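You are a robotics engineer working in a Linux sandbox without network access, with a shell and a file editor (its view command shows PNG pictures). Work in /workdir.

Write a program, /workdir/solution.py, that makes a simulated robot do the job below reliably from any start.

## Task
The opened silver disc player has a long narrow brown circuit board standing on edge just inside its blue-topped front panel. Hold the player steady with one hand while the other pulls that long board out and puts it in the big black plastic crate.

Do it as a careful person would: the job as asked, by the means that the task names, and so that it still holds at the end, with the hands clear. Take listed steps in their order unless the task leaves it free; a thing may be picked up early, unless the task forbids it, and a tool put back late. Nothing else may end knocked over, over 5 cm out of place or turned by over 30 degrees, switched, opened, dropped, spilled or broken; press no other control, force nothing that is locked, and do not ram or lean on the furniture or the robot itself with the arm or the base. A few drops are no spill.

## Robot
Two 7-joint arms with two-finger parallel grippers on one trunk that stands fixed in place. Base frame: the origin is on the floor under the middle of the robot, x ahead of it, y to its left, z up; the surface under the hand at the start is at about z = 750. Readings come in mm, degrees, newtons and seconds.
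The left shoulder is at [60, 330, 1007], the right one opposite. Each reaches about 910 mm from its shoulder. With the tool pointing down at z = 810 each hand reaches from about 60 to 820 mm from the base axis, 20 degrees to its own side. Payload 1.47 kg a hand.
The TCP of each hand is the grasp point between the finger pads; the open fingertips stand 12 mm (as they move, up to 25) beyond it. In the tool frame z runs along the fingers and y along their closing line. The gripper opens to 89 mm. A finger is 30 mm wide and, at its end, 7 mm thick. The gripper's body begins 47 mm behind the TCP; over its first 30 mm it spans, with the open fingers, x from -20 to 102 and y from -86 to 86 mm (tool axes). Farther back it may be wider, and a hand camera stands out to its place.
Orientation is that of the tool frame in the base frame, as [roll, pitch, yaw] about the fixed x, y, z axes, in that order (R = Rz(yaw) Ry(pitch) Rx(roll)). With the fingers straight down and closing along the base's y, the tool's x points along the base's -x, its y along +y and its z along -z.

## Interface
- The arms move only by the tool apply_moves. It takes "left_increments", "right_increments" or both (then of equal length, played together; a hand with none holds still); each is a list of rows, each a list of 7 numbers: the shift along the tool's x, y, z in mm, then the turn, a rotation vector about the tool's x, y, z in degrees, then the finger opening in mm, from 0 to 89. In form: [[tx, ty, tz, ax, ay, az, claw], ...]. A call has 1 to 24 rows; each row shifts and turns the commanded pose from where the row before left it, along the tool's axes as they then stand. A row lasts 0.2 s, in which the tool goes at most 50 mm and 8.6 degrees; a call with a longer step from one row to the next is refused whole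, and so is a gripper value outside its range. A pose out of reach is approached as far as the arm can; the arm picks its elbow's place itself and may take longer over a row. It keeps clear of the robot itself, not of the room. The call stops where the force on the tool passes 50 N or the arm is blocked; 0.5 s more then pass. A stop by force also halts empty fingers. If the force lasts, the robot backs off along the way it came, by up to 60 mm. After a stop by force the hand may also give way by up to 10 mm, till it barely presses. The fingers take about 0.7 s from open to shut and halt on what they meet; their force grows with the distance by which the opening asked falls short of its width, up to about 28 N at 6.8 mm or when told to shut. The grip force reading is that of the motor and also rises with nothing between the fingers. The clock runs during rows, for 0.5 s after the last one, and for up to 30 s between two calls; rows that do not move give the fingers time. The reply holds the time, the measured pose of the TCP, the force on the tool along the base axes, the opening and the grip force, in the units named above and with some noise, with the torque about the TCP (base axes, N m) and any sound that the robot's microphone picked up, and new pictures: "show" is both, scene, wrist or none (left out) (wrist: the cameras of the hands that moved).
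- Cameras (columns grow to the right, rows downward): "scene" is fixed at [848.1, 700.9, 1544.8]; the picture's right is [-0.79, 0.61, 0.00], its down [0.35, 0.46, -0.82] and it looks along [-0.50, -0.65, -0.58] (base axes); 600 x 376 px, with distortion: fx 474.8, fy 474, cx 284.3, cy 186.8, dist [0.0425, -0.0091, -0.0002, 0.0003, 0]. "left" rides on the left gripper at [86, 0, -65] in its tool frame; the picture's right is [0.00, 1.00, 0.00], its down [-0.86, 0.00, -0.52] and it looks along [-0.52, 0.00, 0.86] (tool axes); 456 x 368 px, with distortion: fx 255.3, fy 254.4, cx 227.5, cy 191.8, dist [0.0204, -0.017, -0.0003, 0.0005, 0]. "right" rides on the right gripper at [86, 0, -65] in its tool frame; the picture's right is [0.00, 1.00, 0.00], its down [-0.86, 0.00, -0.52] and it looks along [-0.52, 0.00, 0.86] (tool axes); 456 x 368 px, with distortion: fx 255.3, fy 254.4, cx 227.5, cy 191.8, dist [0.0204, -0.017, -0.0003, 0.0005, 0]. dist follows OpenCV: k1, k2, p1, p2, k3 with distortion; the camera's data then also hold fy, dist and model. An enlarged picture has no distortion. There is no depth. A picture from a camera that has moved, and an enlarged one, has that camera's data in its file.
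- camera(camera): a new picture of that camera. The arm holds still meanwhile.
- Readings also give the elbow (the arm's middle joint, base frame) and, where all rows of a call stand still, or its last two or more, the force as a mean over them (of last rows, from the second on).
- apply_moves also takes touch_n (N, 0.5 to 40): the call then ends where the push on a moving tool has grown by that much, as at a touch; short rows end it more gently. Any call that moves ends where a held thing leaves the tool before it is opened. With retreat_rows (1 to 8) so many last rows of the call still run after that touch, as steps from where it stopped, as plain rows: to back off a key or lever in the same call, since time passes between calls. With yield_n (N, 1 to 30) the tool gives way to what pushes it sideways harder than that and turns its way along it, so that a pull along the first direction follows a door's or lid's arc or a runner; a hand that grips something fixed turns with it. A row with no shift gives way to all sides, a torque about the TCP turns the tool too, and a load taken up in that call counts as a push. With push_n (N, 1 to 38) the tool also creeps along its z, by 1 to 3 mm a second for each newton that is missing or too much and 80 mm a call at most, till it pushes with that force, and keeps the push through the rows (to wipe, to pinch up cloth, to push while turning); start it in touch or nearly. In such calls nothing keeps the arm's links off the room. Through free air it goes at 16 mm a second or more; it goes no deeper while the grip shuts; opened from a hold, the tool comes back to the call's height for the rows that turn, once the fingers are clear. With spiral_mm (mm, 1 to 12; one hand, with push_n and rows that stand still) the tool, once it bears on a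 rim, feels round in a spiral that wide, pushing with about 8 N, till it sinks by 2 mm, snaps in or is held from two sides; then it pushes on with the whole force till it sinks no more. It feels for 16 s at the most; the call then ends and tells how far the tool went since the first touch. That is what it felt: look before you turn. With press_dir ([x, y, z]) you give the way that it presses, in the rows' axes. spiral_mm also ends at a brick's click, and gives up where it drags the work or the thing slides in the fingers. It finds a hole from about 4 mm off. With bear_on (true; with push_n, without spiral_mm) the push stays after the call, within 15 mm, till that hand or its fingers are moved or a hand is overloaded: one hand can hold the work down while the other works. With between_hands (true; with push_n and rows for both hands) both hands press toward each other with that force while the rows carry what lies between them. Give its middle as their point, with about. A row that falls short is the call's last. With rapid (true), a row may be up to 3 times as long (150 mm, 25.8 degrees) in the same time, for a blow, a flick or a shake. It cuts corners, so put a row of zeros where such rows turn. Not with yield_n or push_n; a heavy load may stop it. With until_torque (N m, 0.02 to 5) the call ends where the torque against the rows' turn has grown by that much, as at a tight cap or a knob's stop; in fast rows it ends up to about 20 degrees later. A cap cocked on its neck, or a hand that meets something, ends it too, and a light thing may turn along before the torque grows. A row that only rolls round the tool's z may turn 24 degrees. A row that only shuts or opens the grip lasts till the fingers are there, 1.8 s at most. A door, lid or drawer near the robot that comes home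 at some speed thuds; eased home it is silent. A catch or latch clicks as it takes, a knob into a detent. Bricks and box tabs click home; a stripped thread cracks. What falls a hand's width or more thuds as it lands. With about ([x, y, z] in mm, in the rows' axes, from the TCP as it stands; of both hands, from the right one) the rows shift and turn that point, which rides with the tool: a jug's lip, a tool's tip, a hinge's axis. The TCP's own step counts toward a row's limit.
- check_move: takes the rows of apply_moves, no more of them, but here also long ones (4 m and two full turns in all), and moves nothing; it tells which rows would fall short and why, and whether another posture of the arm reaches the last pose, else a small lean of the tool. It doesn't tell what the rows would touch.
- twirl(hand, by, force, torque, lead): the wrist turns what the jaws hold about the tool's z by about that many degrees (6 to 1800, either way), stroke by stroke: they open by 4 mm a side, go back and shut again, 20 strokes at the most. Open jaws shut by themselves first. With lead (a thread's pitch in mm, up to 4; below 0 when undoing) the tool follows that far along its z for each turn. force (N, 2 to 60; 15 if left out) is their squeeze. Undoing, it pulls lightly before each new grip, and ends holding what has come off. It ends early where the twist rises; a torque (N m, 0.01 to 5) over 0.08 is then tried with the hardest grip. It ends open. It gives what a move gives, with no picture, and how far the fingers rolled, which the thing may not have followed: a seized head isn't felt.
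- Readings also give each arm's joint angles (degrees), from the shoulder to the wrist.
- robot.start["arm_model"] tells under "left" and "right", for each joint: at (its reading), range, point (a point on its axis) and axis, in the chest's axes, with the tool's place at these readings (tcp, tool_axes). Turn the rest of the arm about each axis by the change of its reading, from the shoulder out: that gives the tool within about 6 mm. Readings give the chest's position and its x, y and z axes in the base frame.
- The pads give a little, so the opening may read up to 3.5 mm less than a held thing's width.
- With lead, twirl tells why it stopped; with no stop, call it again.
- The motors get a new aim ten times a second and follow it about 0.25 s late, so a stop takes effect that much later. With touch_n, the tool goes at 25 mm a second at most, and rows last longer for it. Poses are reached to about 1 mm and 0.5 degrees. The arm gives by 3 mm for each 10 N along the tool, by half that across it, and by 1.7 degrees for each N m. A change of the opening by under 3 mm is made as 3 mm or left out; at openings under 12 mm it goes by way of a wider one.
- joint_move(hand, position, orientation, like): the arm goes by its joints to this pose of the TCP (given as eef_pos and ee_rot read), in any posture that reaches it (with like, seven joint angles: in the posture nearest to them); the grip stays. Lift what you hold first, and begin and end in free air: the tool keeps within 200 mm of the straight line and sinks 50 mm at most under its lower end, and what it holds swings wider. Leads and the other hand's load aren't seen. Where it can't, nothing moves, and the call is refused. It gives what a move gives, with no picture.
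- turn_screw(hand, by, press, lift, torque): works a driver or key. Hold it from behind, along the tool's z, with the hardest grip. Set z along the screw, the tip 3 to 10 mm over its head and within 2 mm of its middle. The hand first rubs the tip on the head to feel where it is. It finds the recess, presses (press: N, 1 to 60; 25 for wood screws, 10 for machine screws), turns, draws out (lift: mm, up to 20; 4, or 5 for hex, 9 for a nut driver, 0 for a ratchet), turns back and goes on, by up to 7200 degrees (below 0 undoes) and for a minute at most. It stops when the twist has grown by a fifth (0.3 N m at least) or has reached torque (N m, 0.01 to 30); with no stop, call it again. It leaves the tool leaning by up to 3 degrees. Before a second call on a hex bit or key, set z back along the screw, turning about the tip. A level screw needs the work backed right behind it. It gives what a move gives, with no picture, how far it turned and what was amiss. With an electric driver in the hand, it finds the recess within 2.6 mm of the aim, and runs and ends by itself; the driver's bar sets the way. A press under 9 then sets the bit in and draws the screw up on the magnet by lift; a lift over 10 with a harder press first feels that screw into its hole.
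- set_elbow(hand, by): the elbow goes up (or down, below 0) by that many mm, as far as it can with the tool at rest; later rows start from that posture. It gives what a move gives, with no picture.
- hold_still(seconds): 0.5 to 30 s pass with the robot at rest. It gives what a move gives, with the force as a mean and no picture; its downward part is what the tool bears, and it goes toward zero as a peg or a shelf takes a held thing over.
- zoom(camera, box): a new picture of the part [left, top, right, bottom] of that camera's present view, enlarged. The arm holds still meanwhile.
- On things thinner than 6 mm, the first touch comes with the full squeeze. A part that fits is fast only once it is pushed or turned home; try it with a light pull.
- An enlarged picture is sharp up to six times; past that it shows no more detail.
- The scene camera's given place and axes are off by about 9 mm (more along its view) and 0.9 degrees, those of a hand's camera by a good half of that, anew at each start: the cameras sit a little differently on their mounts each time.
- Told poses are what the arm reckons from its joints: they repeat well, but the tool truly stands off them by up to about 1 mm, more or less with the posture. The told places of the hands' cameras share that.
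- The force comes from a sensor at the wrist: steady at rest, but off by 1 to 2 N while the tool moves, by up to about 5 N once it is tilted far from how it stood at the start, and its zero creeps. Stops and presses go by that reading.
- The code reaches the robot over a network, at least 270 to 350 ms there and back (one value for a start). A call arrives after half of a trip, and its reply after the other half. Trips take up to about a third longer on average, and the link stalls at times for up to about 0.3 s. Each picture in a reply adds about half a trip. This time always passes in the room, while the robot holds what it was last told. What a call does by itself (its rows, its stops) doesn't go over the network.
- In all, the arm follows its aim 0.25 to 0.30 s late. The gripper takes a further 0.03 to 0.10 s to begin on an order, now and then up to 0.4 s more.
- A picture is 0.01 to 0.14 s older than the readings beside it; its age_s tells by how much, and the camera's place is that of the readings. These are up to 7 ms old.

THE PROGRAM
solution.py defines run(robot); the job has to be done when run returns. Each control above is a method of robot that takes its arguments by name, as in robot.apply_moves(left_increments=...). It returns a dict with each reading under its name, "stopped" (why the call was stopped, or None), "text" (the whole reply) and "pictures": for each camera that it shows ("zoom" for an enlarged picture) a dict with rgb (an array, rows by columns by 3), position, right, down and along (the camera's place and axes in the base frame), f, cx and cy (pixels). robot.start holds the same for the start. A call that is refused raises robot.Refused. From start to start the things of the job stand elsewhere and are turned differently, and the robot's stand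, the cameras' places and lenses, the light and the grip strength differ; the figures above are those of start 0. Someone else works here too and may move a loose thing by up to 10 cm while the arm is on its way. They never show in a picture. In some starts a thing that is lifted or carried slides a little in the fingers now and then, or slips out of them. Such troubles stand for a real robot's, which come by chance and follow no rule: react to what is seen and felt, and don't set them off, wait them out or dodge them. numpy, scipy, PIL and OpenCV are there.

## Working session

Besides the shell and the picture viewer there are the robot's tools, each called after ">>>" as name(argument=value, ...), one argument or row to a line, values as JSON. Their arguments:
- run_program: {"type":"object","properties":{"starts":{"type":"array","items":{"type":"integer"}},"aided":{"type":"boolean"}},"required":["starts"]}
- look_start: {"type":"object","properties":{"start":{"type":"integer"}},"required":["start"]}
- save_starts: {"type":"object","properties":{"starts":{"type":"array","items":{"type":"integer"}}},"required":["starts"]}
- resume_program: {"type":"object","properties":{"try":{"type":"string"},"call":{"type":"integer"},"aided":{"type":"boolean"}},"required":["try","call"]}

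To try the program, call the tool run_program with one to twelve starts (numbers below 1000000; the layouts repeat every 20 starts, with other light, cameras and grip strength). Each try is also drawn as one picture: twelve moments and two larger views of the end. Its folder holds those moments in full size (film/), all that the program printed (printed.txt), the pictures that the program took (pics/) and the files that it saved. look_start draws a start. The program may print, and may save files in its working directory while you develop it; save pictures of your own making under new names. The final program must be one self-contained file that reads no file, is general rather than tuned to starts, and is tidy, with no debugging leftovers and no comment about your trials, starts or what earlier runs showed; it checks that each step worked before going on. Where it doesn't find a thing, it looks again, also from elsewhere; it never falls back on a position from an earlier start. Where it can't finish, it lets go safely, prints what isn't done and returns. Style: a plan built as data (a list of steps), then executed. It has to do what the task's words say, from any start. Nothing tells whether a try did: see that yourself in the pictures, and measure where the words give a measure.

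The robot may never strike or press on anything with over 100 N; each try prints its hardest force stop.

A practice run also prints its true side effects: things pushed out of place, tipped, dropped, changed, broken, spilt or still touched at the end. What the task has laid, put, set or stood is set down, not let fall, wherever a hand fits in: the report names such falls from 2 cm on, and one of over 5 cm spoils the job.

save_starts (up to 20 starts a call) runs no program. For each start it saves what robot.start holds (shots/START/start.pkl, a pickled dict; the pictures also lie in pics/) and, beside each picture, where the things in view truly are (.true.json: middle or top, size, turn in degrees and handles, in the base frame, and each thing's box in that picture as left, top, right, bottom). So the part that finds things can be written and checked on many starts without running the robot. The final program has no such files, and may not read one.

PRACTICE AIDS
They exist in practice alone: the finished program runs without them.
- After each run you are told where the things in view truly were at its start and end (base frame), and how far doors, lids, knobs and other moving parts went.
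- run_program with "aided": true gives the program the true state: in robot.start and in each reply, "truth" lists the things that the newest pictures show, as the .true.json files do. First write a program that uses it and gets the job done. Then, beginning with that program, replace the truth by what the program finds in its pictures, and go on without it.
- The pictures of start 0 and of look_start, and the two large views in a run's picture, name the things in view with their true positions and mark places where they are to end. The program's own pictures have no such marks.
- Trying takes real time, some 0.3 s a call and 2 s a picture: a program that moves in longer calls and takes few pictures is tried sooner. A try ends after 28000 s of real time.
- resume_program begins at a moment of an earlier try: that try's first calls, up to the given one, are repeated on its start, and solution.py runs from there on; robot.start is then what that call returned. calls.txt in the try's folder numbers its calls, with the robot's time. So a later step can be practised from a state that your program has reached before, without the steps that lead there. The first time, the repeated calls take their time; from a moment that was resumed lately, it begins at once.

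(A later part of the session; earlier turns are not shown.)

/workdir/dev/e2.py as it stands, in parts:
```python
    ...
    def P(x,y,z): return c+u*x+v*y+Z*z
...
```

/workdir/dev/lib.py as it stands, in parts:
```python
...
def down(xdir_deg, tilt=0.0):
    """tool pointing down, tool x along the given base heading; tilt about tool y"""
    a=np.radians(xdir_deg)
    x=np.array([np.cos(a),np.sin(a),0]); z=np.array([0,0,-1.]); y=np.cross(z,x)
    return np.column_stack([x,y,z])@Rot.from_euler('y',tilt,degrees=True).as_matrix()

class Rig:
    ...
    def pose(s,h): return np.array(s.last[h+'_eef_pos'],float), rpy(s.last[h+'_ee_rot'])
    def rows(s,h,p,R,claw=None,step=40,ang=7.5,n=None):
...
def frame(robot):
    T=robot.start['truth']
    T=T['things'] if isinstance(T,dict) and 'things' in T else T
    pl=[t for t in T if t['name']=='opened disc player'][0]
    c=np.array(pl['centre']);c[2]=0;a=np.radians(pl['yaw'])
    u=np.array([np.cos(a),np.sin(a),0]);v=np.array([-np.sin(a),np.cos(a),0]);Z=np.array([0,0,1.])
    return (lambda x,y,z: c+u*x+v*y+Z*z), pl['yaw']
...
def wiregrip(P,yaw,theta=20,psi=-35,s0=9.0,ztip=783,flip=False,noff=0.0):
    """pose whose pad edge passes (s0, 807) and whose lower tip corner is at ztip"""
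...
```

View /workdir/dev/m.png

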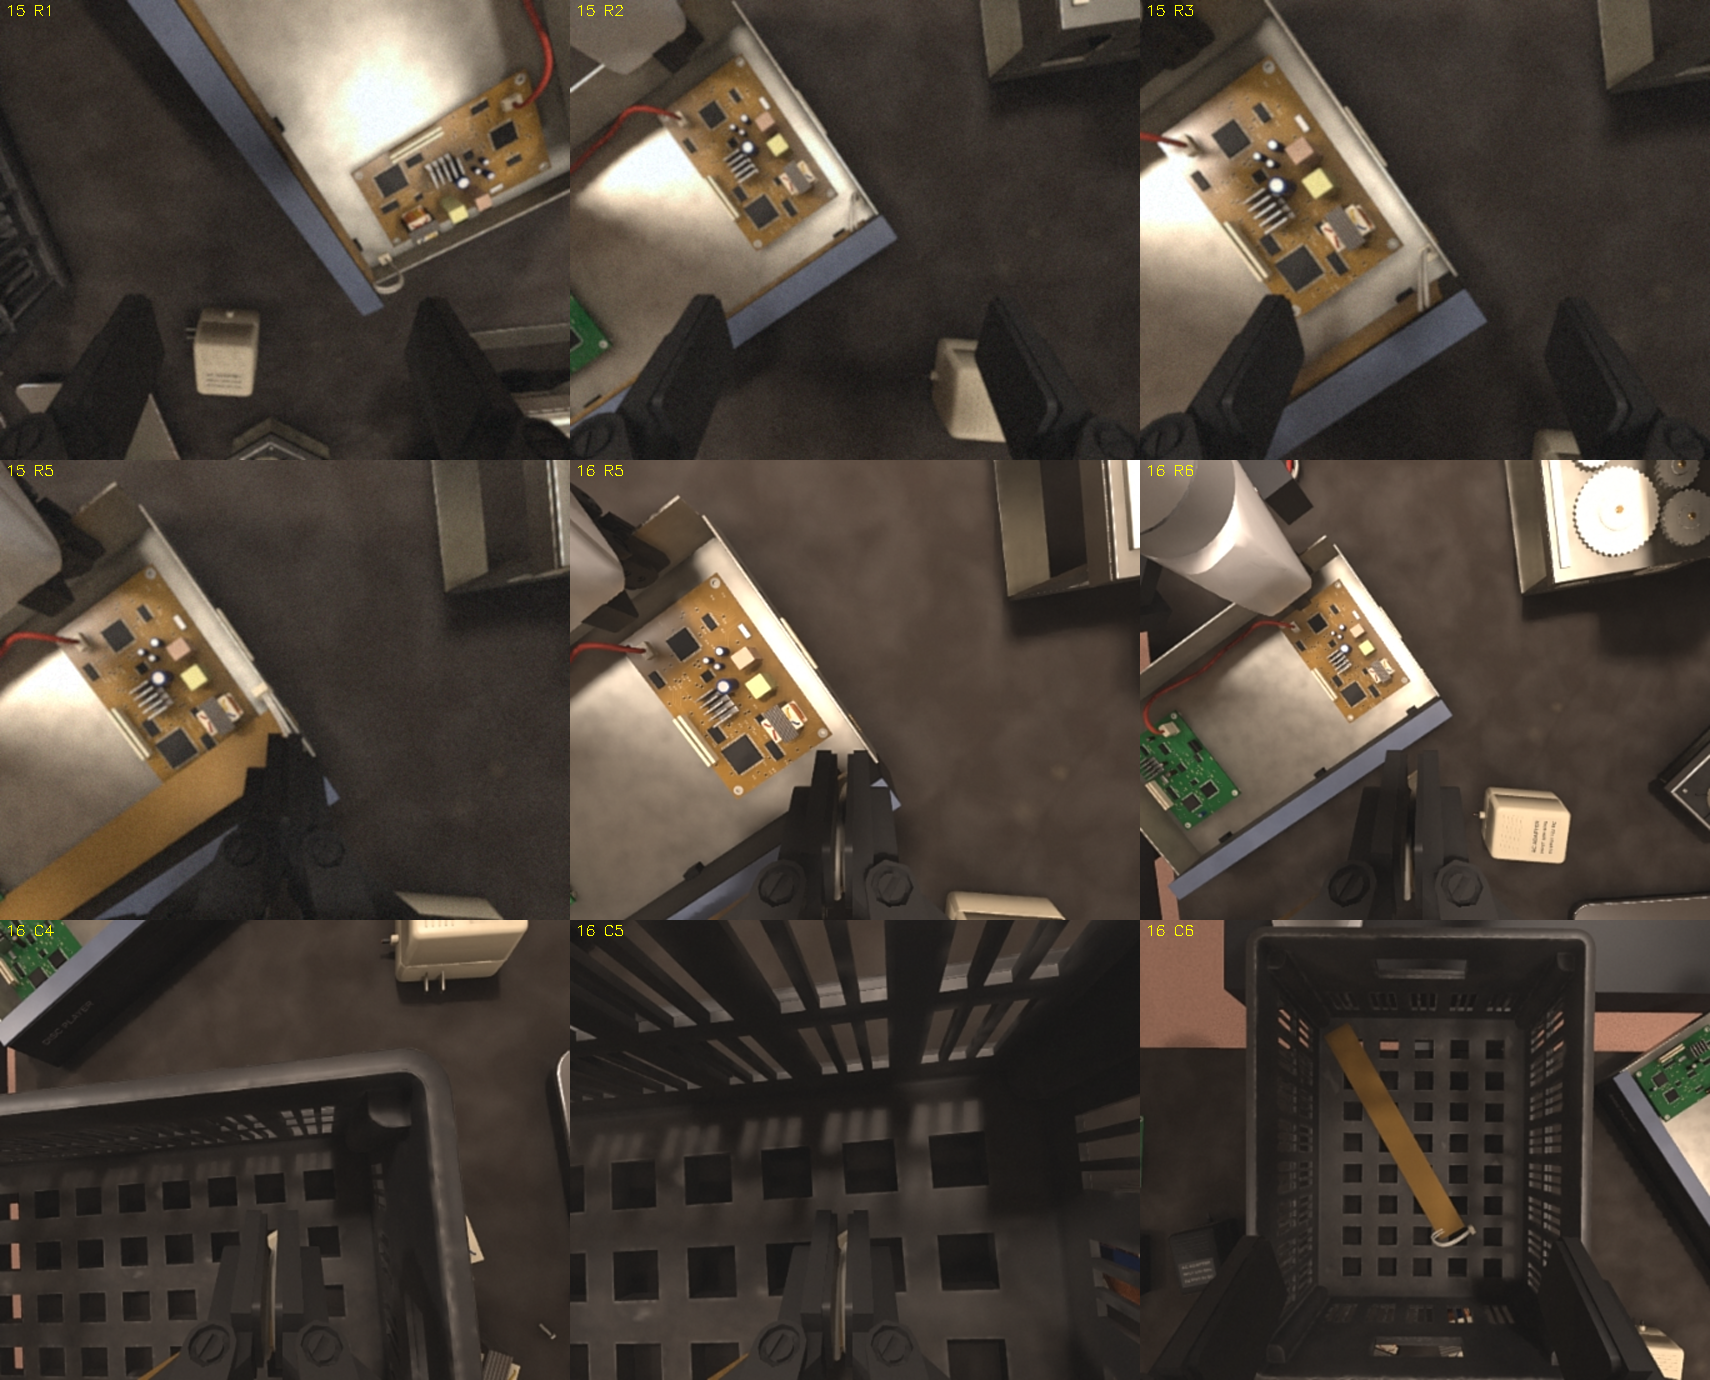

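```bash
cd /workdir; sed -n 13,24p runs/009_start17/log.txt | cut -c1-170; grep -v MOVED runs/009_start17/printed.txt; cat dev/place.py; cat dev/wire.py | head -40
```

```text
right at [559.1 276.6 811.8] err [-0.3  0.1 -0.2] 0.2 F [0.5, -0.1, -0.2] M [0.03, 0.07, 0.04] w 16.0 J [48.5, 66.5, -4.2, 46.0, 26.2, 51.2, -55.0] elb [255.1, -116.2, 10
right grip 4.5 25.7 F [-0.1, -1.5, 0.1] M [0.01, -0.12, -0.08] [559.2, 276.5, 811.1]
right at [559.2 277.4 827.1] err [-0.2  0.9  0.1] 0.1 F [0.4, -0.2, -0.3] M [0.06, 0.02, 0.03] w 4.8 J [48.5, 65.5, -4.3, 45.4, 25.8, 52.6, -54.4] elb [254.0, -117.0, 108
right at [560.  275.7 892.7] err [ 0.6 -0.8  0.7] 0.4 F [0.4, -0.1, -0.2] M [0.05, 0.0, 0.03] w 4.8 J [47.8, 63.3, -4.5, 38.7, 23.6, 61.4, -51.3] elb [255.1, -121.9, 1092
right at [ 559.2  244.5 1026.5] err [-0.2 -2.  -0.5] 0.6 F [0.3, -0.1, -0.2] M [0.05, 0.0, 0.03] w 4.5 J [44.1, 61.8, -2.5, 19.7, 20.2, 80.4, -45.5] elb [264.8, -135.1, 1
right at [ 536.8 -110.8 1028.6] err [1.8 1.2 1.6] 0.5 F [0.4, -0.2, -0.1] M [0.02, 0.0, 0.05] w 4.5 J [16.3, 5.0, -5.7, 107.1, 38.4, 69.6, -87.3] elb [136.0, -313.1, 1294
right at [ 535.8 -111.6 1027.2] err [0.8 0.4 0.2] 0.4 F [0.5, -0.2, -0.3] M [0.04, 0.01, 0.05] w 4.5 J [16.2, 4.6, -5.7, 107.9, 39.0, 69.2, -88.0] elb [134.0, -314.0, 129
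STOP stopped in row 3 (right hand): the held thing left the tool; the commanded pose is now the measured one
right at [ 534.8 -112.5  936.8] err [-0.2 -0.5 -0.2] 0.1 F [0.5, -0.1, 0.2] M [-0.01, 0.06, 0.06] w 0.0 J [16.2, 9.4, -4.5, 116.1, 43.4, 58.5, -96.4] elb [157.1, -305.9, 
right at [ 498.3 -126.3  911.8] err [ 0.3 -0.3 -0.2] 0.1 F [0.6, -0.2, 0.1] M [0.01, 0.07, 0.06] w 0.0 J [15.9, 4.8, -4.3, 125.9, 45.4, 54.6, -100.7] elb [135.1, -313.0, 
right at [ 497.4 -125.6  791.7] err [-0.6  0.4 -0.3] 0.1 F [0.6, -0.1, 0.3] M [-0.01, 0.07, 0.07] w 0.0 J [14.8, 19.6, -1.1, 127.5, 57.4, 43.3, -116.4] elb [203.0, -292.9
right grip 23.7 0.0 F [-0.2, -0.1, 3.4] M [0.0, 0.06, 0.06] [497.4, -125.3, 793.6]
w 4.5
stop right [-0.2 -0.5 -0.2] stopped in row 3 (right hand): the held thing left the tool; the commanded pose is now the [0.5, -0.1, 0.2]
heard: thud
w 0.0 [ 97.4  56.4 -43.3]
   TRUE {'name': 'opened disc player', 'centre': [384.0, 238.0, 778.0], 'size': [217.0, 350.0, 56.0], 'yaw': 124.0, 'tilt': 0, 'foot_top_z': [750.0, 806.0]}
   TRUE {'name': 'long front panel board', 'centre': [408.0, -215.0, 775.0], 'size': [25.0, 327.0, 56.0], 'yaw': 131.0, 'tilt': 90, 'foot_top_z': [762.0, 787.0]}
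import numpy as np, itertools
from scipy.spatial.transform import Rotation as Rot
exec(open('dev/lib.py').read())
P=lambda x,y,z:np.array([x,y,z],float)
def box(x,y,z,n=4): return np.array(list(itertools.product(np.linspace(*x,2),np.linspace(*y,2),np.linspace(*z,n))))
hand=np.vstack([box((-38,38),(-55,55),(-150,-60),8),box((-20,20),(-65,65),(-75,-25)),box((-70,-38),(-22,22),(-125,-75)),box((70,104),(-16,16),(-82,-48)),box((-15,15),(-28,28),(-25,25)),
  [[46*np.cos(a),46*np.sin(a),z] for a in np.radians(range(0,360,30)) for z in range(-290,-149,10)]])
board=np.vstack([box((-88,-86),(-164,156),(762,800),2),box((-75,-65),(-171,-162),(753,759),2)])
for th,zt in((25,783),(40,786),(50,789)):
  p,R=wiregrip(P,0,theta=th,s0=10,ztip=zt)
  H=p+hand@R.T
  for roll in(0,10,20,30):
    best=[]
    for yaw in range(-45,46,3):
      Q=Rot.from_euler('z',90+yaw,degrees=True).as_matrix()@Rot.from_euler('y',-roll,degrees=True).as_matrix()
      B=board@Q.T;h=H@Q.T;dz=754-B[:,2].min();h[:,2]+=dz
      A=np.vstack([B,h[h[:,2]<935]])
      ext=A.max(0)-A.min(0); cl=(np.array([372,272])-ext[:2])/2
      best.append((round(cl.min()),yaw,np.round(cl),np.round((p@Q.T)[:2]-(A.max(0)+A.min(0))[:2]/2),round(h[:,2].min())))
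    print(th,roll,max(best,key=lambda b:b[0]))
exec(open('dev/tri.py').read().split("print(np.round(s.x")[0])
from scipy.interpolate import CubicSpline
d=s.x[:6]
def px(k,b,sc,pts): return np.array([((x-(k%2)*880)/sc+b[0]-.5,(y-(k//2)*880)/sc+b[1]-.5) for x,y in pts])
V={'b1z':(0,(180,100),4),'b6z':(1,(140,60),4),'b7z':(2,(130,60),4)}
W1={'b1z':[(150,340),(170,420),(210,490),(290,555),(420,610),(560,648),(650,640),(695,590),(690,500),(650,390),(590,270),(510,155)],
    'b6z':[(1055,490),(1047,580),(1042,660),(1065,715),(1120,735),(1200,715),(1300,665),(1400,590),(1470,500),(1497,400),(1490,300),(1460,210),(1422,130)],
    'b7z':[(198,1435),(195,1520),(198,1610),(220,1675),(270,1698),(340,1675),(440,1600),(530,1480),(580,1350),(588,1230),(570,1100),(540,1000),(507,925)]}
W2={'b1z':[(145,450),(175,540),(240,615),(340,675),(460,715),(570,732),(660,715),(715,650)],
    'b6z':[(1106,525),(1098,620),(1098,700),(1130,765),(1185,772),(1260,745),(1360,690),(1450,610),(1510,520),(1530,430),(1518,320),(1485,220),(1448,142)],
    'b7z':[(262,1445),(262,1540),(266,1620),(330,1705),(400,1680),(480,1610),(560,1500),(615,1370),(628,1250),(610,1120),(575,1010),(540,930)]}
out=[]
for Wd,y0,y1 in((W1,-151,-166.3),(W2,-155,-168)):
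    init=np.array([[-86,y0,789.5],[-86,y0,800],[-83,y0-2,807],[-74,y0-6,807],[-66,-163,797],[-65,y1,780],[-69.6,y1,758]],float)
    t=np.linspace(0,6,600)
    def r(v):
        C=CubicSpline(np.arange(7),v.reshape(7,3),bc_type='natural')(t)
        X=c+C@Rl.T; o=[]
        for n,pts in Wd.items():
            uv=np.array([proj(cams[n],x,d) for x in X[::3]])
            uv=np.column_stack([np.interp(np.linspace(0,199,2000),np.arange(200),uv[:,i]) for i in(0,1)])
            P=px(*V[n],pts); o+=list(np.min(np.linalg.norm(uv[None]-P[:,None],axis=2),axis=1))
        return np.r_[o,(v-init.ravel())*np.r_[[3]*3,[.15]*15,[3]*3]]
    q=least_squares(r,init.ravel(),diff_step=1e-4,max_nfev=40)
    print(np.round(q.x.reshape(7,3),1),np.sqrt(np.mean(q.fun**2)))
    out.append(CubicSpline(np.arange(7),q.x.reshape(7,3),bc_type='natural')(np.linspace(0,6,121)))
np.save('dev/wires.npy',np.array(out))
for w in out: print(np.round(w[::8],1))
```

```bash
cd /workdir; cat > dev/e9.py <<'E'
import io,contextlib,json
def run(robot):
    g=Rig(robot); P,yaw=frame(robot)
    T=robot.start['truth']; T=T['things'] if isinstance(T,dict) else T
    cr=np.array([t for t in T if t['name']=='plastic crate'][0]['centre'])
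    log=open('log.txt','w')
    class Lost(Exception): pass
    def go(h,p,R,**kw):
        with contextlib.redirect_stdout(log): l=g.go(h,p,R,**kw)
        if l['stopped'] and 'left the tool' in l['stopped']:
            print('SLIP t',l['time'],g.pose(h)[0],l['stopped'][:25]); raise Lost
        if np.linalg.norm(g.pose(h)[0]-p)>4 and not l['stopped']: print('short',g.pose(h)[0]-p)
        return l
    def grip(h,c):
        with contextlib.redirect_stdout(log): g.grip(h,c)
    def shot(h,n):
        r=robot.camera(camera=h); p=r['pictures'][h]; p['tcp']=g.pose(h); p['truth']=r.get('truth')
        pickle.dump(p,open(n+'.pkl','wb'))
    go('right',[cr[0]+60,cr[1]-40,1100],down(180))
    RL=down(yaw+90)
    go('left',P(101,-125,900),RL,claw=16)
    go('left',P(101,-125,830),RL)
    go('left',P(101,-125,790),RL,touch_n=4); grip('left',0)
    g.last=robot.apply_moves(left_increments=[[0,0,1.5,0,0,0,0]]*2)
    go('right',P(-120,-20,1050),down(180),claw=89)
    p,R=wiregrip(P,yaw,theta=25,s0=10)
    go('right',p-R[:,2]*130,R)
    c=robot.check_move(right_increments=g.rows('right',p+[0,100,0],R)); print({k:v for k,v in c.items() if k in('stopped','text')},list(c),file=log)
    go('right',p-R[:,2]*35,R,claw=16)
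    go('right',p,R,touch_n=4); grip('right',0)
    F=[]
    for i in range(12):
        g.last=robot.apply_moves(right_increments=[[*map(float,R.T@[0,0,.75]),0,0,0,0]])
        F.append(g.last['right_force'][2])
        if 'pop' in g.last['text']: print(g.last['text'],file=log); break
    print('pull',F,'L',g.last['left_force'][2],'t',g.last['time'])
    try:
        W=[]
        go('right',p+[0,0,15],R,step=3)
        W.append(go('right',p+[0,0,70],R,step=10)['right_gripper_width'])
        roll=Rot.from_rotvec((P(0,1,0)-P(0,0,0))*-12,degrees=True).as_matrix()
        R2=Rot.from_euler('z',-4,degrees=True).as_matrix()@roll@R
        W.append(go('right',p+[-10,-70,205],R2,step=20)['right_gripper_width'])
        q=np.array([cr[0]+135,cr[1]+70,p[2]+205])
        W.append(go('right',q,R2,step=20)['right_gripper_width'])
        q[2]=p[2]+125; W.append(go('right',q,R2,touch_n=3)['right_gripper_width'])
        q=np.array([cr[0]+98,cr[1]+56,p[2]+100]); go('right',q,R2,touch_n=3)
        q[2]=p[2]-20; W.append(go('right',q,R2,touch_n=2.5)['right_gripper_width']); print('w',W,g.pose('right')[0][2])
        grip('right',24)
        q=g.pose('right')[0]; go('right',q-R2[:,2]*40,R2,touch_n=4); go('right',q-R2[:,2]*40+[0,0,150],R2,step=20)
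    except Lost:
        q,Q=g.pose('right'); go('right',[q[0]-20,q[1]-20,1020],Q,claw=89)
        for i,(d,h) in enumerate([((-120,-100),180),((-60,-60),130)]):
            go('right',[q[0]+d[0],q[1]+d[1],1050],down(h,15)); shot('right',f'S{i}')
        shot('scene','Ss')
    grip('left',18); go('left',P(101,-125,950),RL,step=20)
E
cat dev/lib.py dev/e9.py > solution.py
```

```text
(no output)
```

>>> run_program(
  starts=[14,15,17,18,19,22,23,24],
  aided=true,
)

```text
start 14: the program crashed; ended at 51 s after 27 calls; force stops 0; side effects: disc player is still touched; picture: runs/010_start14/film.png
truly, at the start (base frame, mm): opened disc player middle [384.0, 238.0, 778.0], turned 124.0 degrees; long front panel board middle [433.0, 180.0, 781.0], turned 124.0 degrees; plastic crate middle [400.0, -183.0, 835.0], turned 180.0 degrees; white loom plug middle [278.0, 227.0, 770.0], turned 124.0 degrees; green logic board middle [281.0, 176.0, 766.0], turned 124.0 degrees; red wiring loom middle [334.0, 299.0, 772.0]; power supply board middle [474.0, 310.0, 772.0], turned 124.0 degrees
truly, at the end (base frame, mm): opened disc player middle [384.0, 239.0, 778.0], turned 124.0 degrees; long front panel board middle [415.0, -215.0, 775.0], turned 130.0 degrees; plastic crate middle [400.0, -182.0, 835.0], turned -180.0 degrees; power supply board middle [474.0, 311.0, 772.0], turned 124.0 degrees; red wiring loom middle [335.0, 299.0, 772.0]; tied cable bundle middle [390.0, 530.0, 756.0], turned 115.0 degrees; white loom plug middle [278.0, 228.0, 770.0], turned 124.0 degrees; green logic board middle [281.0, 177.0, 766.0], turned 124.0 degrees; video tape mechanism middle [733.0, 502.0, 807.0], turned 99.0 degrees; medium transformer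 middle [630.0, -130.0, 774.0], turned 105.0 degrees; small transformer middle [660.0, -230.0, 767.0], turned 70.0 degrees; adapter cover middle [672.0, 116.0, 787.0], turned 85.0 degrees; wall adapter middle [665.0, 109.0, 761.0], turned 85.0 degrees; medium heat sink middle [670.0, -330.0, 765.0], turned 100.0 degrees; adapter cover middle [530.0, -460.0, 787.0], turned 102.0 degrees; wall adapter middle [525.0, -469.0, 761.0], turned 102.0 degrees
pull [0.1, -1.7, -3.6, -6.2, 1.3] L 8.6 t 30.5
short [-1.25604508 -1.57613814 -7.4969686 ]
SLIP t 42.2 [ 535.9 -112.8 1017. ] stopped in row 16 (right 
Traceback (most recent call last):
  File "solution.py", line 115, in run
    W.append(go('right',q,R2,step=20)['right_gripper_width'])
             ~~^^^^^^^^^^^^^^^^^^^^^^
  File "solution.py", line 81, in go
    print('SLIP t',l['time'],g.pose(h)[0],l['stopped'][:25]); raise Lost
                                                              ^^^^^^^^^^
<run_path>.run.<locals>.Lost

During handling of the above exception, another exception occurred:

Traceback (most recent call last):
  File "solution.py", line 125, in run
    shot('scene','Ss')
    ~~~~^^^^^^^^^^^^^^
  File "solution.py", line 87, in shot
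    r=robot.camera(camera=h); p=r['pictures'][h]; p['tcp']=g.pose(h); p['truth']=r.get('truth')
                                                           ~~~~~~^^^
  File "solution.py", line 15, in pose
    def pose(s,h): return np.array(s.last[h+'_eef_pos'],float), rpy(s.last[h+'_ee_rot'])
                                   ~~~~~~^^^^^^^^^^^^^^
KeyError: 'scene_eef_pos'

start 15: the program ran to its end; ended at 67 s after 31 calls; force stops 0; side effects: none; picture: runs/010_start15/film.png
truly, at the start (base frame, mm): opened disc player middle [384.0, 238.0, 778.0], turned 124.0 degrees; long front panel board middle [433.0, 180.0, 781.0], turned 124.0 degrees; plastic crate middle [400.0, -183.0, 835.0], turned 180.0 degrees; white loom plug middle [278.0, 227.0, 770.0], turned 124.0 degrees; red wiring loom middle [334.0, 299.0, 772.0]; green logic board middle [281.0, 176.0, 766.0], turned 124.0 degrees
truly, at the end (base frame, mm): opened disc player middle [385.0, 238.0, 778.0], turned 124.0 degrees; long front panel board middle [365.0, -211.0, 774.0], turned 102.0 degrees; plastic crate middle [400.0, -183.0, 835.0], turned 180.0 degrees; power supply board middle [475.0, 310.0, 772.0], turned 124.0 degrees; red wiring loom middle [336.0, 299.0, 772.0]; tied cable bundle middle [390.0, 530.0, 756.0], turned 115.0 degrees; medium transformer middle [630.0, -130.0, 774.0], turned 105.0 degrees; white loom plug middle [279.0, 228.0, 770.0], turned 124.0 degrees; small transformer middle [660.0, -230.0, 767.0], turned 70.0 degrees; green logic board middle [282.0, 177.0, 766.0], turned 124.0 degrees; video tape mechanism middle [733.0, 502.0, 807.0], turned 99.0 degrees; case screw middle [716.0, -211.0, 753.0], turned -140.0 degrees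; medium heat sink middle [670.0, -330.0, 765.0], turned 100.0 degrees; case screw middle [710.0, -265.0, 753.0], turned -20.0 degrees; case screw middle [742.0, -184.0, 753.0], turned 165.0 degrees; case screw middle [740.0, -238.0, 753.0], turned 110.0 degrees
pull [0.5, -0.6, -1.9, -3.9, -4.4, -6.5, -0.4] L 8.7 t 33.6
w [4.3, 4.3, 4.3, 4.3, 4.3] 819.9

start 17: the program crashed; ended at 46 s after 25 calls; force stops 0; side effects: disc player is still touched; front board was dropped, not set down; long front panel board was let fall 5 cm into its place; picture: runs/010_start17/film.png
truly, at the start (base frame, mm): opened disc player middle [384.0, 238.0, 778.0], turned 124.0 degrees; long front panel board middle [433.0, 180.0, 781.0], turned 124.0 degrees; plastic crate middle [400.0, -182.0, 835.0], turned -180.0 degrees; white loom plug middle [277.0, 227.0, 770.0], turned 124.0 degrees; red wiring loom middle [334.0, 299.0, 772.0]; green logic board middle [281.0, 176.0, 766.0], turned 124.0 degrees; power supply board middle [474.0, 310.0, 772.0], turned 124.0 degrees
truly, at the end (base frame, mm): opened disc player middle [384.0, 238.0, 778.0], turned 124.0 degrees; long front panel board middle [434.0, 162.0, 819.0], turned 117.0 degrees; plastic crate middle [400.0, -182.0, 835.0], turned -180.0 degrees; power supply board middle [474.0, 311.0, 772.0], turned 124.0 degrees; red wiring loom middle [335.0, 299.0, 772.0]; tied cable bundle middle [390.0, 530.0, 756.0], turned 115.0 degrees; white loom plug middle [278.0, 228.0, 770.0], turned 124.0 degrees; green logic board middle [281.0, 177.0, 766.0], turned 124.0 degrees; video tape mechanism middle [733.0, 502.0, 807.0], turned 99.0 degrees; adapter cover middle [672.0, 116.0, 787.0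], turned 85.0 degrees; wall adapter middle [665.0, 109.0, 761.0], turned 85.0 degrees; medium transformer middle [630.0, -130.0, 774.0], turned 105.0 degrees; video recorder chassis middle [863.0, 522.0, 874.0], turned 99.0 degrees
pull [0.1, -2.9, -4.5, -1.0] L 9.1 t 30.3
SLIP t 36.6 [553.1 234.3 962.7] stopped in row 5 (right h
Traceback (most recent call last):
  File "solution.py", line 113, in run
    W.append(go('right',p+[-10,-70,205],R2,step=20)['right_gripper_width'])
             ~~^^^^^^^^^^^^^^^^^^^^^^^^^^^^^^^^^^^^
  File "solution.py", line 81, in go
    print('SLIP t',l['time'],g.pose(h)[0],l['stopped'][:25]); raise Lost
                                                              ^^^^^^^^^^
<run_path>.run.<locals>.Lost

During handling of the above exception, another exception occurred:

Traceback (most recent call last):
  File "solution.py", line 125, in run
    shot('scene','Ss')
    ~~~~^^^^^^^^^^^^^^
  File "solution.py", line 87, in shot
    r=robot.camera(camera=h); p=r['pictures'][h]; p['tcp']=g.pose(h); p['truth']=r.get('truth')
                                                           ~~~~~~^^^
  File "solution.py", line 15, in pose
    def pose(s,h): return np.array(s.last[h+'_eef_pos'],float), rpy(s.last[h+'_ee_rot'])
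                                   ~~~~~~^^^^^^^^^^^^^^
KeyError: 'scene_eef_pos'

start 18: the program ran to its end; ended at 64 s after 31 calls; force stops 0; side effects: none; picture: runs/010_start18/film.png
truly, at the start (base frame, mm): opened disc player middle [384.0, 238.0, 778.0], turned 124.0 degrees; long front panel board middle [433.0, 180.0, 781.0], turned 124.0 degrees; plastic crate middle [400.0, -183.0, 835.0], turned 180.0 degrees; white loom plug middle [278.0, 227.0, 770.0], turned 124.0 degrees; green logic board middle [281.0, 176.0, 766.0], turned 124.0 degrees; red wiring loom middle [334.0, 299.0, 772.0]
truly, at the end (base frame, mm): opened disc player middle [385.0, 238.0, 778.0], turned 124.0 degrees; long front panel board middle [367.0, -215.0, 774.0], turned 100.0 degrees; plastic crate middle [400.0, -183.0, 835.0], turned -180.0 degrees; power supply board middle [475.0, 311.0, 772.0], turned 124.0 degrees; red wiring loom middle [335.0, 299.0, 772.0]; tied cable bundle middle [390.0, 530.0, 756.0], turned 115.0 degrees; medium transformer middle [630.0, -130.0, 774.0], turned 105.0 degrees; white loom plug middle [279.0, 228.0, 770.0], turned 124.0 degrees; small transformer middle [660.0, -230.0, 767.0], turned 70.0 degrees; green logic board middle [282.0, 177.0, 766.0], turned 124.0 degrees; video tape mechanism middle [733.0, 502.0, 807.0], turned 99.0 degrees; case screw middle [716.0, -211.0, 753.0], turned -140.0 degrees; medium heat sink middle [670.0, -330.0, 765.0], turned 100.0 degrees; case screw middle [710.0, -265.0, 753.0], turned -20.0 degrees; case screw middle [742.0, -184.0, 753.0], turned 165.0 degrees; case screw middle [740.0, -238.0, 753.0], turned 110.0 degrees
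pull [0.2, -1.1, -1.1, -2.5, -4.5, -4.5, -1.3] L 9.4 t 31.5
w [4.5, 4.5, 4.5, 4.5, 4.5] 819.2

start 19: the program ran to its end; ended at 65 s after 29 calls; force stops 0; side effects: none; picture: runs/010_start19/film.png
truly, at the start (base frame, mm): opened disc player middle [384.0, 238.0, 778.0], turned 124.0 degrees; long front panel board middle [433.0, 180.0, 781.0], turned 124.0 degrees; plastic crate middle [400.0, -183.0, 835.0], turned 180.0 degrees; white loom plug middle [278.0, 227.0, 770.0], turned 124.0 degrees; red wiring loom middle [334.0, 299.0, 772.0]; green logic board middle [281.0, 176.0, 766.0], turned 124.0 degrees; power supply board middle [474.0, 310.0, 772.0], turned 124.0 degrees
truly, at the end (base frame, mm): opened disc player middle [384.0, 238.0, 778.0], turned 124.0 degrees; long front panel board middle [369.0, -218.0, 774.0], turned 99.0 degrees; plastic crate middle [400.0, -183.0, 835.0], turned 180.0 degrees; power supply board middle [474.0, 310.0, 772.0], turned 124.0 degrees; red wiring loom middle [335.0, 299.0, 772.0]; tied cable bundle middle [390.0, 530.0, 756.0], turned 115.0 degrees; medium transformer middle [630.0, -130.0, 774.0], turned 105.0 degrees; white loom plug middle [278.0, 228.0, 770.0], turned 124.0 degrees; small transformer middle [660.0, -230.0, 767.0], turned 70.0 degrees; green logic board middle [281.0, 176.0, 766.0], turned 124.0 degrees; video tape mechanism middle [733.0, 502.0, 807.0], turned 99.0 degrees; case screw middle [716.0, -211.0, 753.0], turned -140.0 degrees; medium heat sink middle [670.0, -330.0, 765.0], turned 100.0 degrees; case screw middle [710.0, -265.0, 753.0], turned -20.0 degrees; case screw middle [742.0, -184.0, 753.0], turned 165.0 degrees; case screw middle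 [740.0, -238.0, 753.0], turned 110.0 degrees
pull [-0.8, -2.2, -4.7, -6.0, -1.1] L 10.7 t 31.2
w [4.3, 4.3, 4.3, 4.3, 4.3] 822.3

start 22: the program ran to its end; ended at 64 s after 31 calls; force stops 0; side effects: none; picture: runs/010_start22/film.png
truly, at the start (base frame, mm): opened disc player middle [384.0, 238.0, 778.0], turned 124.0 degrees; long front panel board middle [433.0, 180.0, 781.0], turned 124.0 degrees; plastic crate middle [400.0, -182.0, 835.0], turned -180.0 degrees
truly, at the end (base frame, mm): opened disc player middle [385.0, 238.0, 778.0], turned 124.0 degrees; long front panel board middle [370.0, -219.0, 774.0], turned 98.0 degrees; plastic crate middle [400.0, -182.0, 835.0], turned -180.0 degrees; power supply board middle [475.0, 310.0, 772.0], turned 124.0 degrees; red wiring loom middle [336.0, 299.0, 772.0]; tied cable bundle middle [390.0, 530.0, 756.0], turned 115.0 degrees; medium transformer middle [630.0, -130.0, 774.0], turned 105.0 degrees; white loom plug middle [279.0, 227.0, 770.0], turned 124.0 degrees; small transformer middle [660.0, -230.0, 767.0], turned 70.0 degrees; green logic board middle [282.0, 176.0, 766.0], turned 124.0 degrees; video tape mechanism middle [733.0, 502.0, 807.0], turned 99.0 degrees; case screw middle [716.0, -210.0, 753.0], turned -140.0 degrees; medium heat sink middle [670.0, -330.0, 765.0], turned 100.0 degrees; case screw middle [710.0, -265.0, 753.0], turned -20.0 degrees; case screw middle [742.0, -184.0, 753.0], turned 165.0 degrees; case screw middle [741.0, -238.0, 753.0], turned 110.0 degrees
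pull [-0.3, -0.4, -1.6, -3.5, -3.4, -7.1, -1.2] L 7.5 t 31.5
w [4.5, 4.5, 4.5, 4.5, 4.5] 822.5

start 23: the program ran to its end; ended at 63 s after 30 calls; force stops 0; side effects: none; picture: runs/010_start23/film.png
truly, at the start (base frame, mm): opened disc player middle [384.0, 188.0, 778.0], turned 124.0 degrees; long front panel board middle [433.0, 130.0, 781.0], turned 124.0 degrees; plastic crate middle [400.0, -233.0, 835.0], turned 180.0 degrees; white loom plug middle [278.0, 177.0, 770.0], turned 124.0 degrees; red wiring loom middle [334.0, 249.0, 772.0]; green logic board middle [281.0, 126.0, 766.0], turned 124.0 degrees; power supply board middle [474.0, 260.0, 772.0], turned 124.0 degrees
truly, at the end (base frame, mm): opened disc player middle [384.0, 188.0, 778.0], turned 124.0 degrees; long front panel board middle [372.0, -273.0, 775.0], turned 134.0 degrees; plastic crate middle [400.0, -233.0, 835.0], turned -180.0 degrees; power supply board middle [474.0, 260.0, 772.0], turned 124.0 degrees; red wiring loom middle [335.0, 248.0, 772.0]; tied cable bundle middle [390.0, 480.0, 756.0], turned 115.0 degrees; medium transformer middle [630.0, -180.0, 774.0], turned 105.0 degrees; white loom plug middle [278.0, 177.0, 770.0], turned 124.0 degrees; small transformer middle [660.0, -280.0, 767.0], turned 70.0 degrees; green logic board middle [281.0, 126.0, 766.0], turned 124.0 degrees; video tape mechanism middle [733.0, 452.0, 807.0], turned 99.0 degrees; case screw middle [716.0, -261.0, 753.0], turned -140.0 degrees; case screw middle [710.0, -315.0, 753.0], turned -20.0 degrees; medium heat sink middle [670.0, -380.0, 765.0], turned 100.0 degrees; case screw middle [742.0, -234.0, 753.0], turned 165.0 degrees; case screw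 middle [740.0, -288.0, 753.0], turned 110.0 degrees
pull [0.0, -1.2, -2.1, -4.9, -4.8, 0.3] L 5.1 t 30.5
short [-0.55604508 -0.77613814 -4.0969686 ]
w [4.3, 4.3, 4.3, 4.3, 4.3] 821.1

start 24: the program ran to its end; ended at 64 s after 28 calls; force stops 0; side effects: none; picture: runs/010_start24/film.png
truly, at the start (base frame, mm): opened disc player middle [384.0, 238.0, 778.0], turned 124.0 degrees; long front panel board middle [433.0, 180.0, 781.0], turned 124.0 degrees; plastic crate middle [400.0, -183.0, 835.0], turned 180.0 degrees; red wiring loom middle [334.0, 299.0, 772.0]; white loom plug middle [278.0, 227.0, 770.0], turned 124.0 degrees; power supply board middle [474.0, 310.0, 772.0], turned 124.0 degrees; green logic board middle [281.0, 176.0, 766.0], turned 124.0 degrees
truly, at the end (base frame, mm): opened disc player middle [384.0, 238.0, 778.0], turned 124.0 degrees; long front panel board middle [371.0, -221.0, 774.0], turned 97.0 degrees; plastic crate middle [400.0, -183.0, 835.0], turned -180.0 degrees; power supply board middle [474.0, 310.0, 772.0], turned 124.0 degrees; red wiring loom middle [335.0, 299.0, 772.0]; tied cable bundle middle [390.0, 530.0, 756.0], turned 115.0 degrees; medium transformer middle [630.0, -130.0, 774.0], turned 105.0 degrees; white loom plug middle [278.0, 227.0, 770.0], turned 124.0 degrees; small transformer middle [660.0, -230.0, 767.0], turned 70.0 degrees; green logic board middle [281.0, 176.0, 766.0], turned 124.0 degrees; video tape mechanism middle [733.0, 502.0, 807.0], turned 99.0 degrees; case screw middle [716.0, -211.0, 753.0], turned -140.0 degrees; case screw middle [710.0, -265.0, 753.0], turned -20.0 degrees; medium heat sink middle [670.0, -330.0, 765.0], turned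 100.0 degrees; case screw middle [742.0, -184.0, 753.0], turned 165.0 degrees; case screw middle [740.0, -238.0, 753.0], turned 110.0 degrees
pull [0.1, -2.2, -2.4, 2.0] L 7.4 t 29.9
w [4.3, 4.3, 4.3, 4.3, 4.3] 819.1
```

View /workdir/runs/010_start18/film.png

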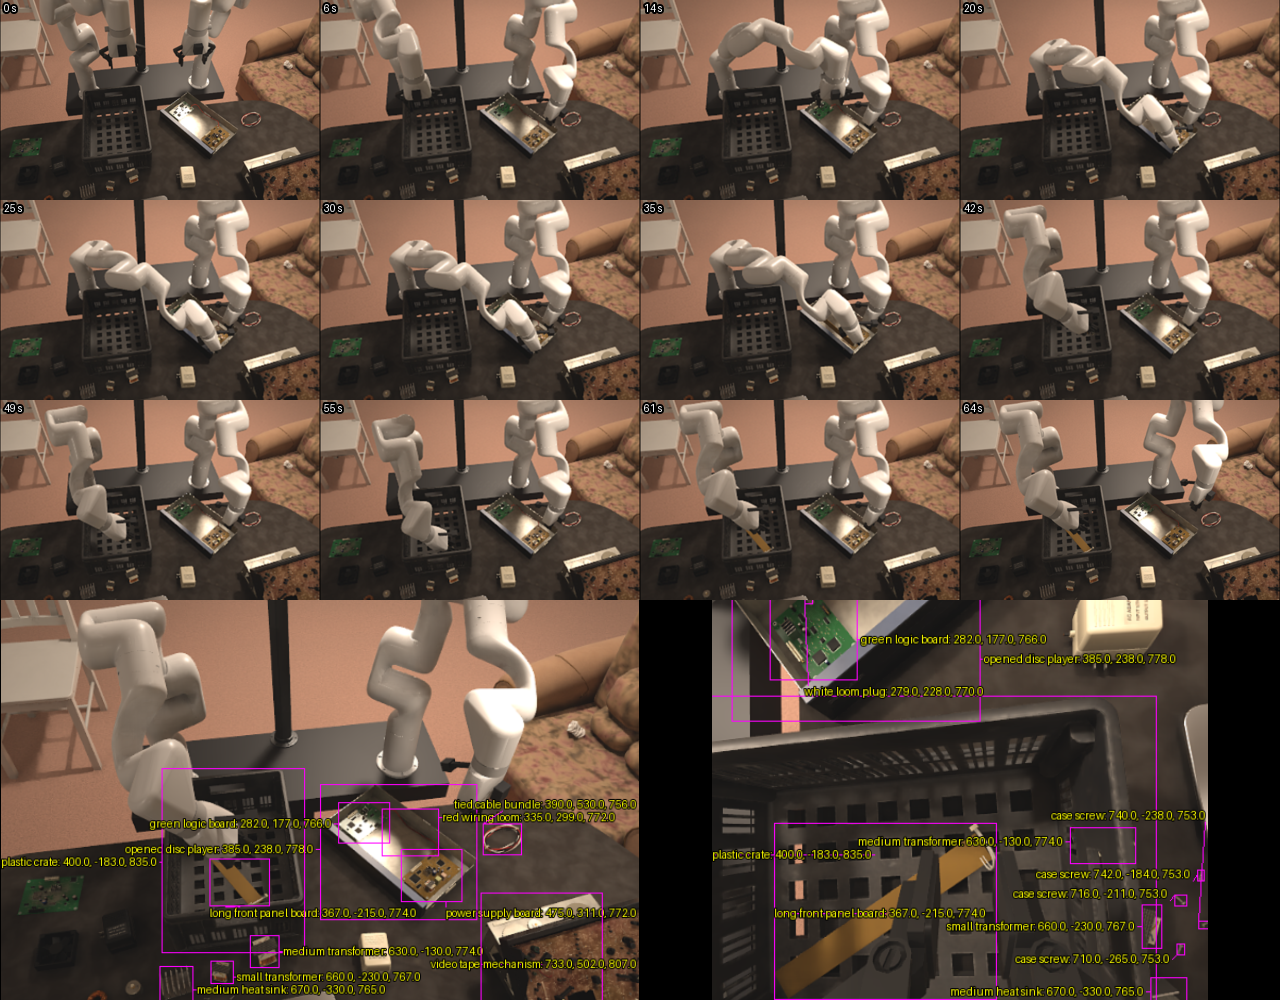

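```bash
cd /workdir; cut -c1-420 runs/010_start18/log.txt | sed -n 8,40p; cat runs/010_start18/calls.txt | tr '\n' ';'; python3 - <<'E'
import pickle,numpy as np,cv2
ims=[]
for s,n in [(14,'S0'),(14,'S1'),(17,'S0'),(17,'S1')]:
    p=pickle.load(open(f'runs/010_start{s}/{n}.pkl','rb'))
    im=p['rgb'].copy(); cv2.putText(im,f'{s} {n}',(5,15),0,.5,(255,255,0),1); ims.append(im)
    T=p['truth']; T=T['things'] if isinstance(T,dict) else T
    print([t for t in T if 'panel b' in t['name']])
cv2.imwrite('dev/m.png',np.vstack([np.hstack(ims[:2]),np.hstack(ims[2:])])[:,:,::-1])
E
```

```text
{'stopped': None, 'text': 'right hand would fall short: row 3, 4, 5 (row 3: the arm is stretched; short by 28.0 mm and 0.0 degrees; no clear posture reaches the last pose from here)'} ['stopped', 'text', 'right hand would fall short', 'truth', 'pictures']
right at [559.8 261.9 846. ] err [0.7 0.2 2.3] 0.1 F [-0.3, -0.1, 0.2] M [0.0, -0.06, -0.02] w 15.7 J [50.3, 60.1, -9.3, 52.1, 31.2, 52.7, -57.9] elb [245.0, -119.8, 1108.0]
right at [559.3 277.3 810.3] err [-0.1  0.8 -1.7] 0.2 F [-0.4, -0.1, 0.2] M [0.0, -0.07, -0.03] w 15.7 J [50.3, 67.1, -8.5, 45.3, 30.6, 51.9, -56.6] elb [250.8, -112.0, 1073.1]
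right grip 4.5 26.1 F [-3.0, -1.3, 0.9] M [0.0, -0.21, -0.16] [558.9, 277.6, 810.0]
time: 31.5
left_eef_pos: [432.0, 392.1, 789.6]
left_ee_rot: [-179.8, -0.3, -145.9]
left_force: [-2.5, -0.7, 9.4]
left_moment: [-0.03, 0.03, 0.02]
left_gripper_width: 1.9
left_gripper_force: 24.2
left_joint angles: [51.1, 5.6, -59.5, 147.7, 10.4, 30.0, -163.2]
left_elbow: [129.9, 314.9, 1296.0]
right_eef_pos: [560.1, 278.2, 813.9]
right_ee_rot: [179.5, -25.2, 89.1]
right_force: [-1.6, -0.7, -1.3]
right_moment: [0.12, -0.19, -0.08]
right_gripper_width: 4.8
right_gripper_force: 25.2
right_joint angles: [50.4, 66.7, -8.5, 45.7, 30.6, 51.6, -56.5]
right_elbow: [251.0, -112.0, 1075.0]
right joints allow a turn about the tool's z of: [240.0, -130.0]
chest position: [-0.1, -0.2, 1007.1]
chest axes: [[1.0, 0.0, 0.0001], [0.0, 1.0, 0.0001], [-0.0001, -0.0001, 1.0]]
heard: pop
right at [558.9 276.8 828.5] err [-0.5  0.3  1.5] 0.5 F [-1.7, 2.5, -1.1] M [0.11, -0.04, -0.03] w 4.5 J [50.0, 65.6, -8.3, 45.0, 30.3, 54.0, -55.9] elb [251.0, -114.0, 1081.0]
right at [559.7 274.8 881.4] err [ 0.3 -1.7 -0.6] 0.4 F [-0.4, -0.2, 0.0] M [0.04, -0.11, -0.03] w 4.5 J [49.8, 62.5, -8.9, 42.2, 28.2, 59.3, -53.2] elb [249.0, -118.1, 1096.0]
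right at [ 549.5  206.2 1016.5] err [ 0.1 -0.3 -0.5] 0.3 F [-0.5, 0.0, -0.6] M [0.05, -0.13, -0.05] w 4.5 J [44.8, 36.7, -7.6, 67.6, 39.3, 60.2, -59.1] elb [218.9, -181.9, 1211.1]
right at [ 534.2 -113.1 1017.6] err [-0.8 -0.1  0.6] 0.3 F [-0.6, -0.1, -0.2] M [0.03, -0.13, -0.06] w 4.5 J [24.9, 4.7, -14.7, 109.5, 40.0, 68.2, -89.2] elb [133.0, -311.1, 1295.0]
right at [ 534.8 -113.   936.5] err [-0.2  0.  -0.5] 0.3 F [-0.3, -0.1, 0.1] M [0.01, -0.12, -0.03] w 4.5 J [29.8, 10.0, -19.0, 115.7, 45.6, 60.1, -97.7] elb [154.9, -294.9, 1287.0]
right at [ 498.4 -127.3  912. ] err [ 0.4 -0.3  0. ] 0.4 F [-0.2, 0.0, 0.0] M [0.02, -0.1, -0.02] w 4.5 J [29.8, 5.2, -18.7, 125.5, 46.4, 55.8, -101.7] elb [133.9, -306.8, 1294.0]
STOP stopped in row 4 (right hand): the force on the tool changed by as much as was asked; the commanded pose now lies on the row's line, as far along as the tool got
right at [ 498.7 -126.8  819.2] err [ 0.7  0.2 27.2] 0.2 F [-0.4, -0.4, 0.8] M [0.02, -0.14, -0.05] w 4.5 J [27.8, 16.4, -15.4, 127.4, 57.9, 48.2, -114.7] elb [183.0, -281.0, 1274.1]
1 1.7 s apply_moves;2 4.7 s apply_moves;3 6.0 s apply_moves;4 8.5 s apply_moves;5 9.7 s apply_moves;6 10.9 s apply_moves;7 13.8 s apply_moves;8 17.2 s apply_moves;9 17.5 s check_move;10 19.7 s apply_moves;11 22.9 s apply_moves;12 24.1 s apply_moves;13 25.1 s apply_moves;14 26.3 s apply_moves;15 27.3 s apply_moves;16 28.3 s apply_moves;17 29.4 s apply_moves;18 30.4 s apply_moves;19 31.5 s apply_moves;20 33.3 s apply_moves;21 35.5 s apply_moves;22 37.9 s apply_moves;23 41.9 s apply_moves;24 46.0 s apply_moves;25 48.7 s apply_moves;26 53.6 s apply_moves;27 54.8 s apply_moves;28 57.3 s apply_moves;29 59.7 s apply_moves;30 61.0 s apply_moves;31 63.6 s apply_moves;[{'name': 'long front panel board', 'centre': [415.0, -215.0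, 775.0], 'size': [25.0, 327.0, 56.0], 'yaw': 130.0, 'tilt': 90, 'foot_top_z': [762.0, 787.0]}]
[{'name': 'long front panel board', 'centre': [415.0, -215.0, 775.0], 'size': [25.0, 327.0, 56.0], 'yaw': 130.0, 'tilt': 90, 'foot_top_z': [762.0, 787.0]}]
[{'name': 'long front panel board', 'centre': [434.0, 162.0, 819.0], 'size': [25.0, 327.0, 56.0], 'yaw': 131.0, 'tilt': 90, 'foot_top_z': [806.0, 831.0]}]
[{'name': 'long front panel board', 'centre': [434.0, 162.0, 819.0], 'size': [25.0, 327.0, 56.0], 'yaw': 129.0, 'tilt': 90, 'foot_top_z': [806.0, 831.0]}]
```

View /workdir/dev/m.png

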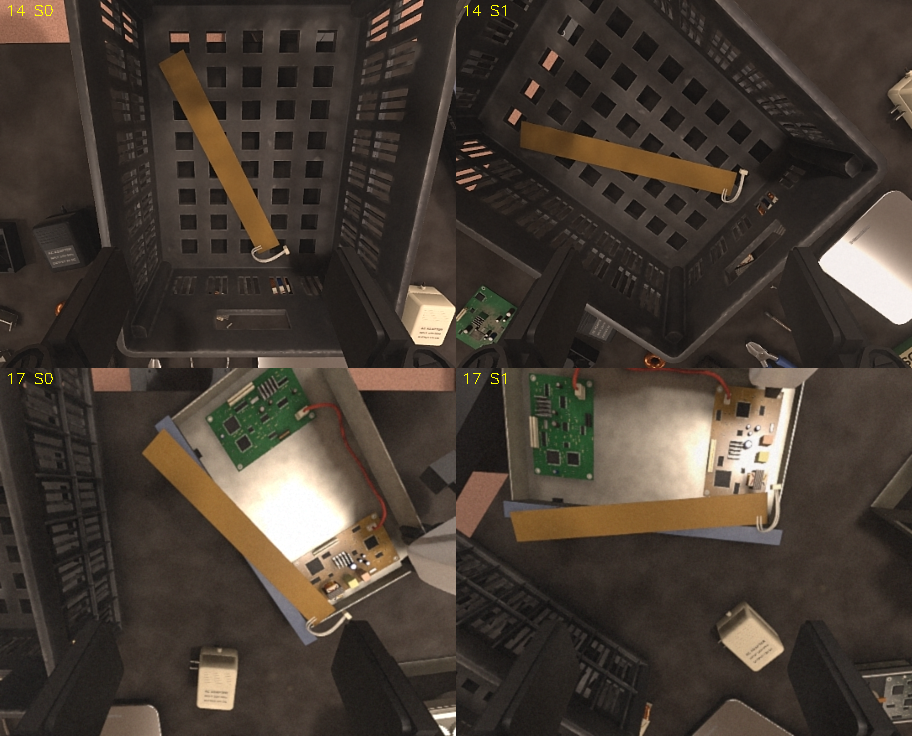

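```bash
cd /workdir; cat > dev/e10.py <<'E'
import io,contextlib,json
def run(robot):
    g=Rig(robot); P,yaw=frame(robot)
    log=open('log.txt','w')
    def go(h,p,R,**kw):
        with contextlib.redirect_stdout(log): l=g.go(h,p,R,**kw)
        return l
    def grip(h,c):
        with contextlib.redirect_stdout(log): g.grip(h,c)
    def board():
        r=robot.camera(camera='scene'); T=r['truth']; T=T['things'] if isinstance(T,dict) else T
        return [(t['centre'],t['yaw'],t['tilt'],t['foot_top_z']) for t in T if 'panel b' in t['name']]
    RL=down(yaw+90)
    go('left',P(101,-125,900),RL,claw=16)
    go('left',P(101,-125,830),RL)
    go('left',P(101,-125,790),RL,touch_n=4); grip('left',0)
    g.last=robot.apply_moves(left_increments=[[0,0,1.5,0,0,0,0]]*2)
    go('right',P(-120,-20,1050),down(180),claw=89)
    p,R=wiregrip(P,yaw,theta=25,s0=10)
    go('right',p-R[:,2]*130,R)
    go('right',p-R[:,2]*35,R,claw=16)
    go('right',p,R,touch_n=4); grip('right',0)
    go('right',p+[0,0,15],R,step=1.5)
    go('right',p+[0,0,70],R,step=10)
    go('right',p+[0,-25,100],R,step=10)
    print(board())
    for a in (10,25,45):
        d=R.T@[0,-.5,.85]
        rows=([[*map(float,d*a),0,0,0,0],[0]*7,[*map(float,-d*a),0,0,0,0],[0]*7])*4
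        g.last=l=robot.apply_moves(right_increments=rows); print(a,l['stopped'],l['right_gripper_width'],l['right_moment'],board())
        if l['stopped']: return
E
cat dev/lib.py dev/e10.py > solution.py
```

```text
(no output)
```

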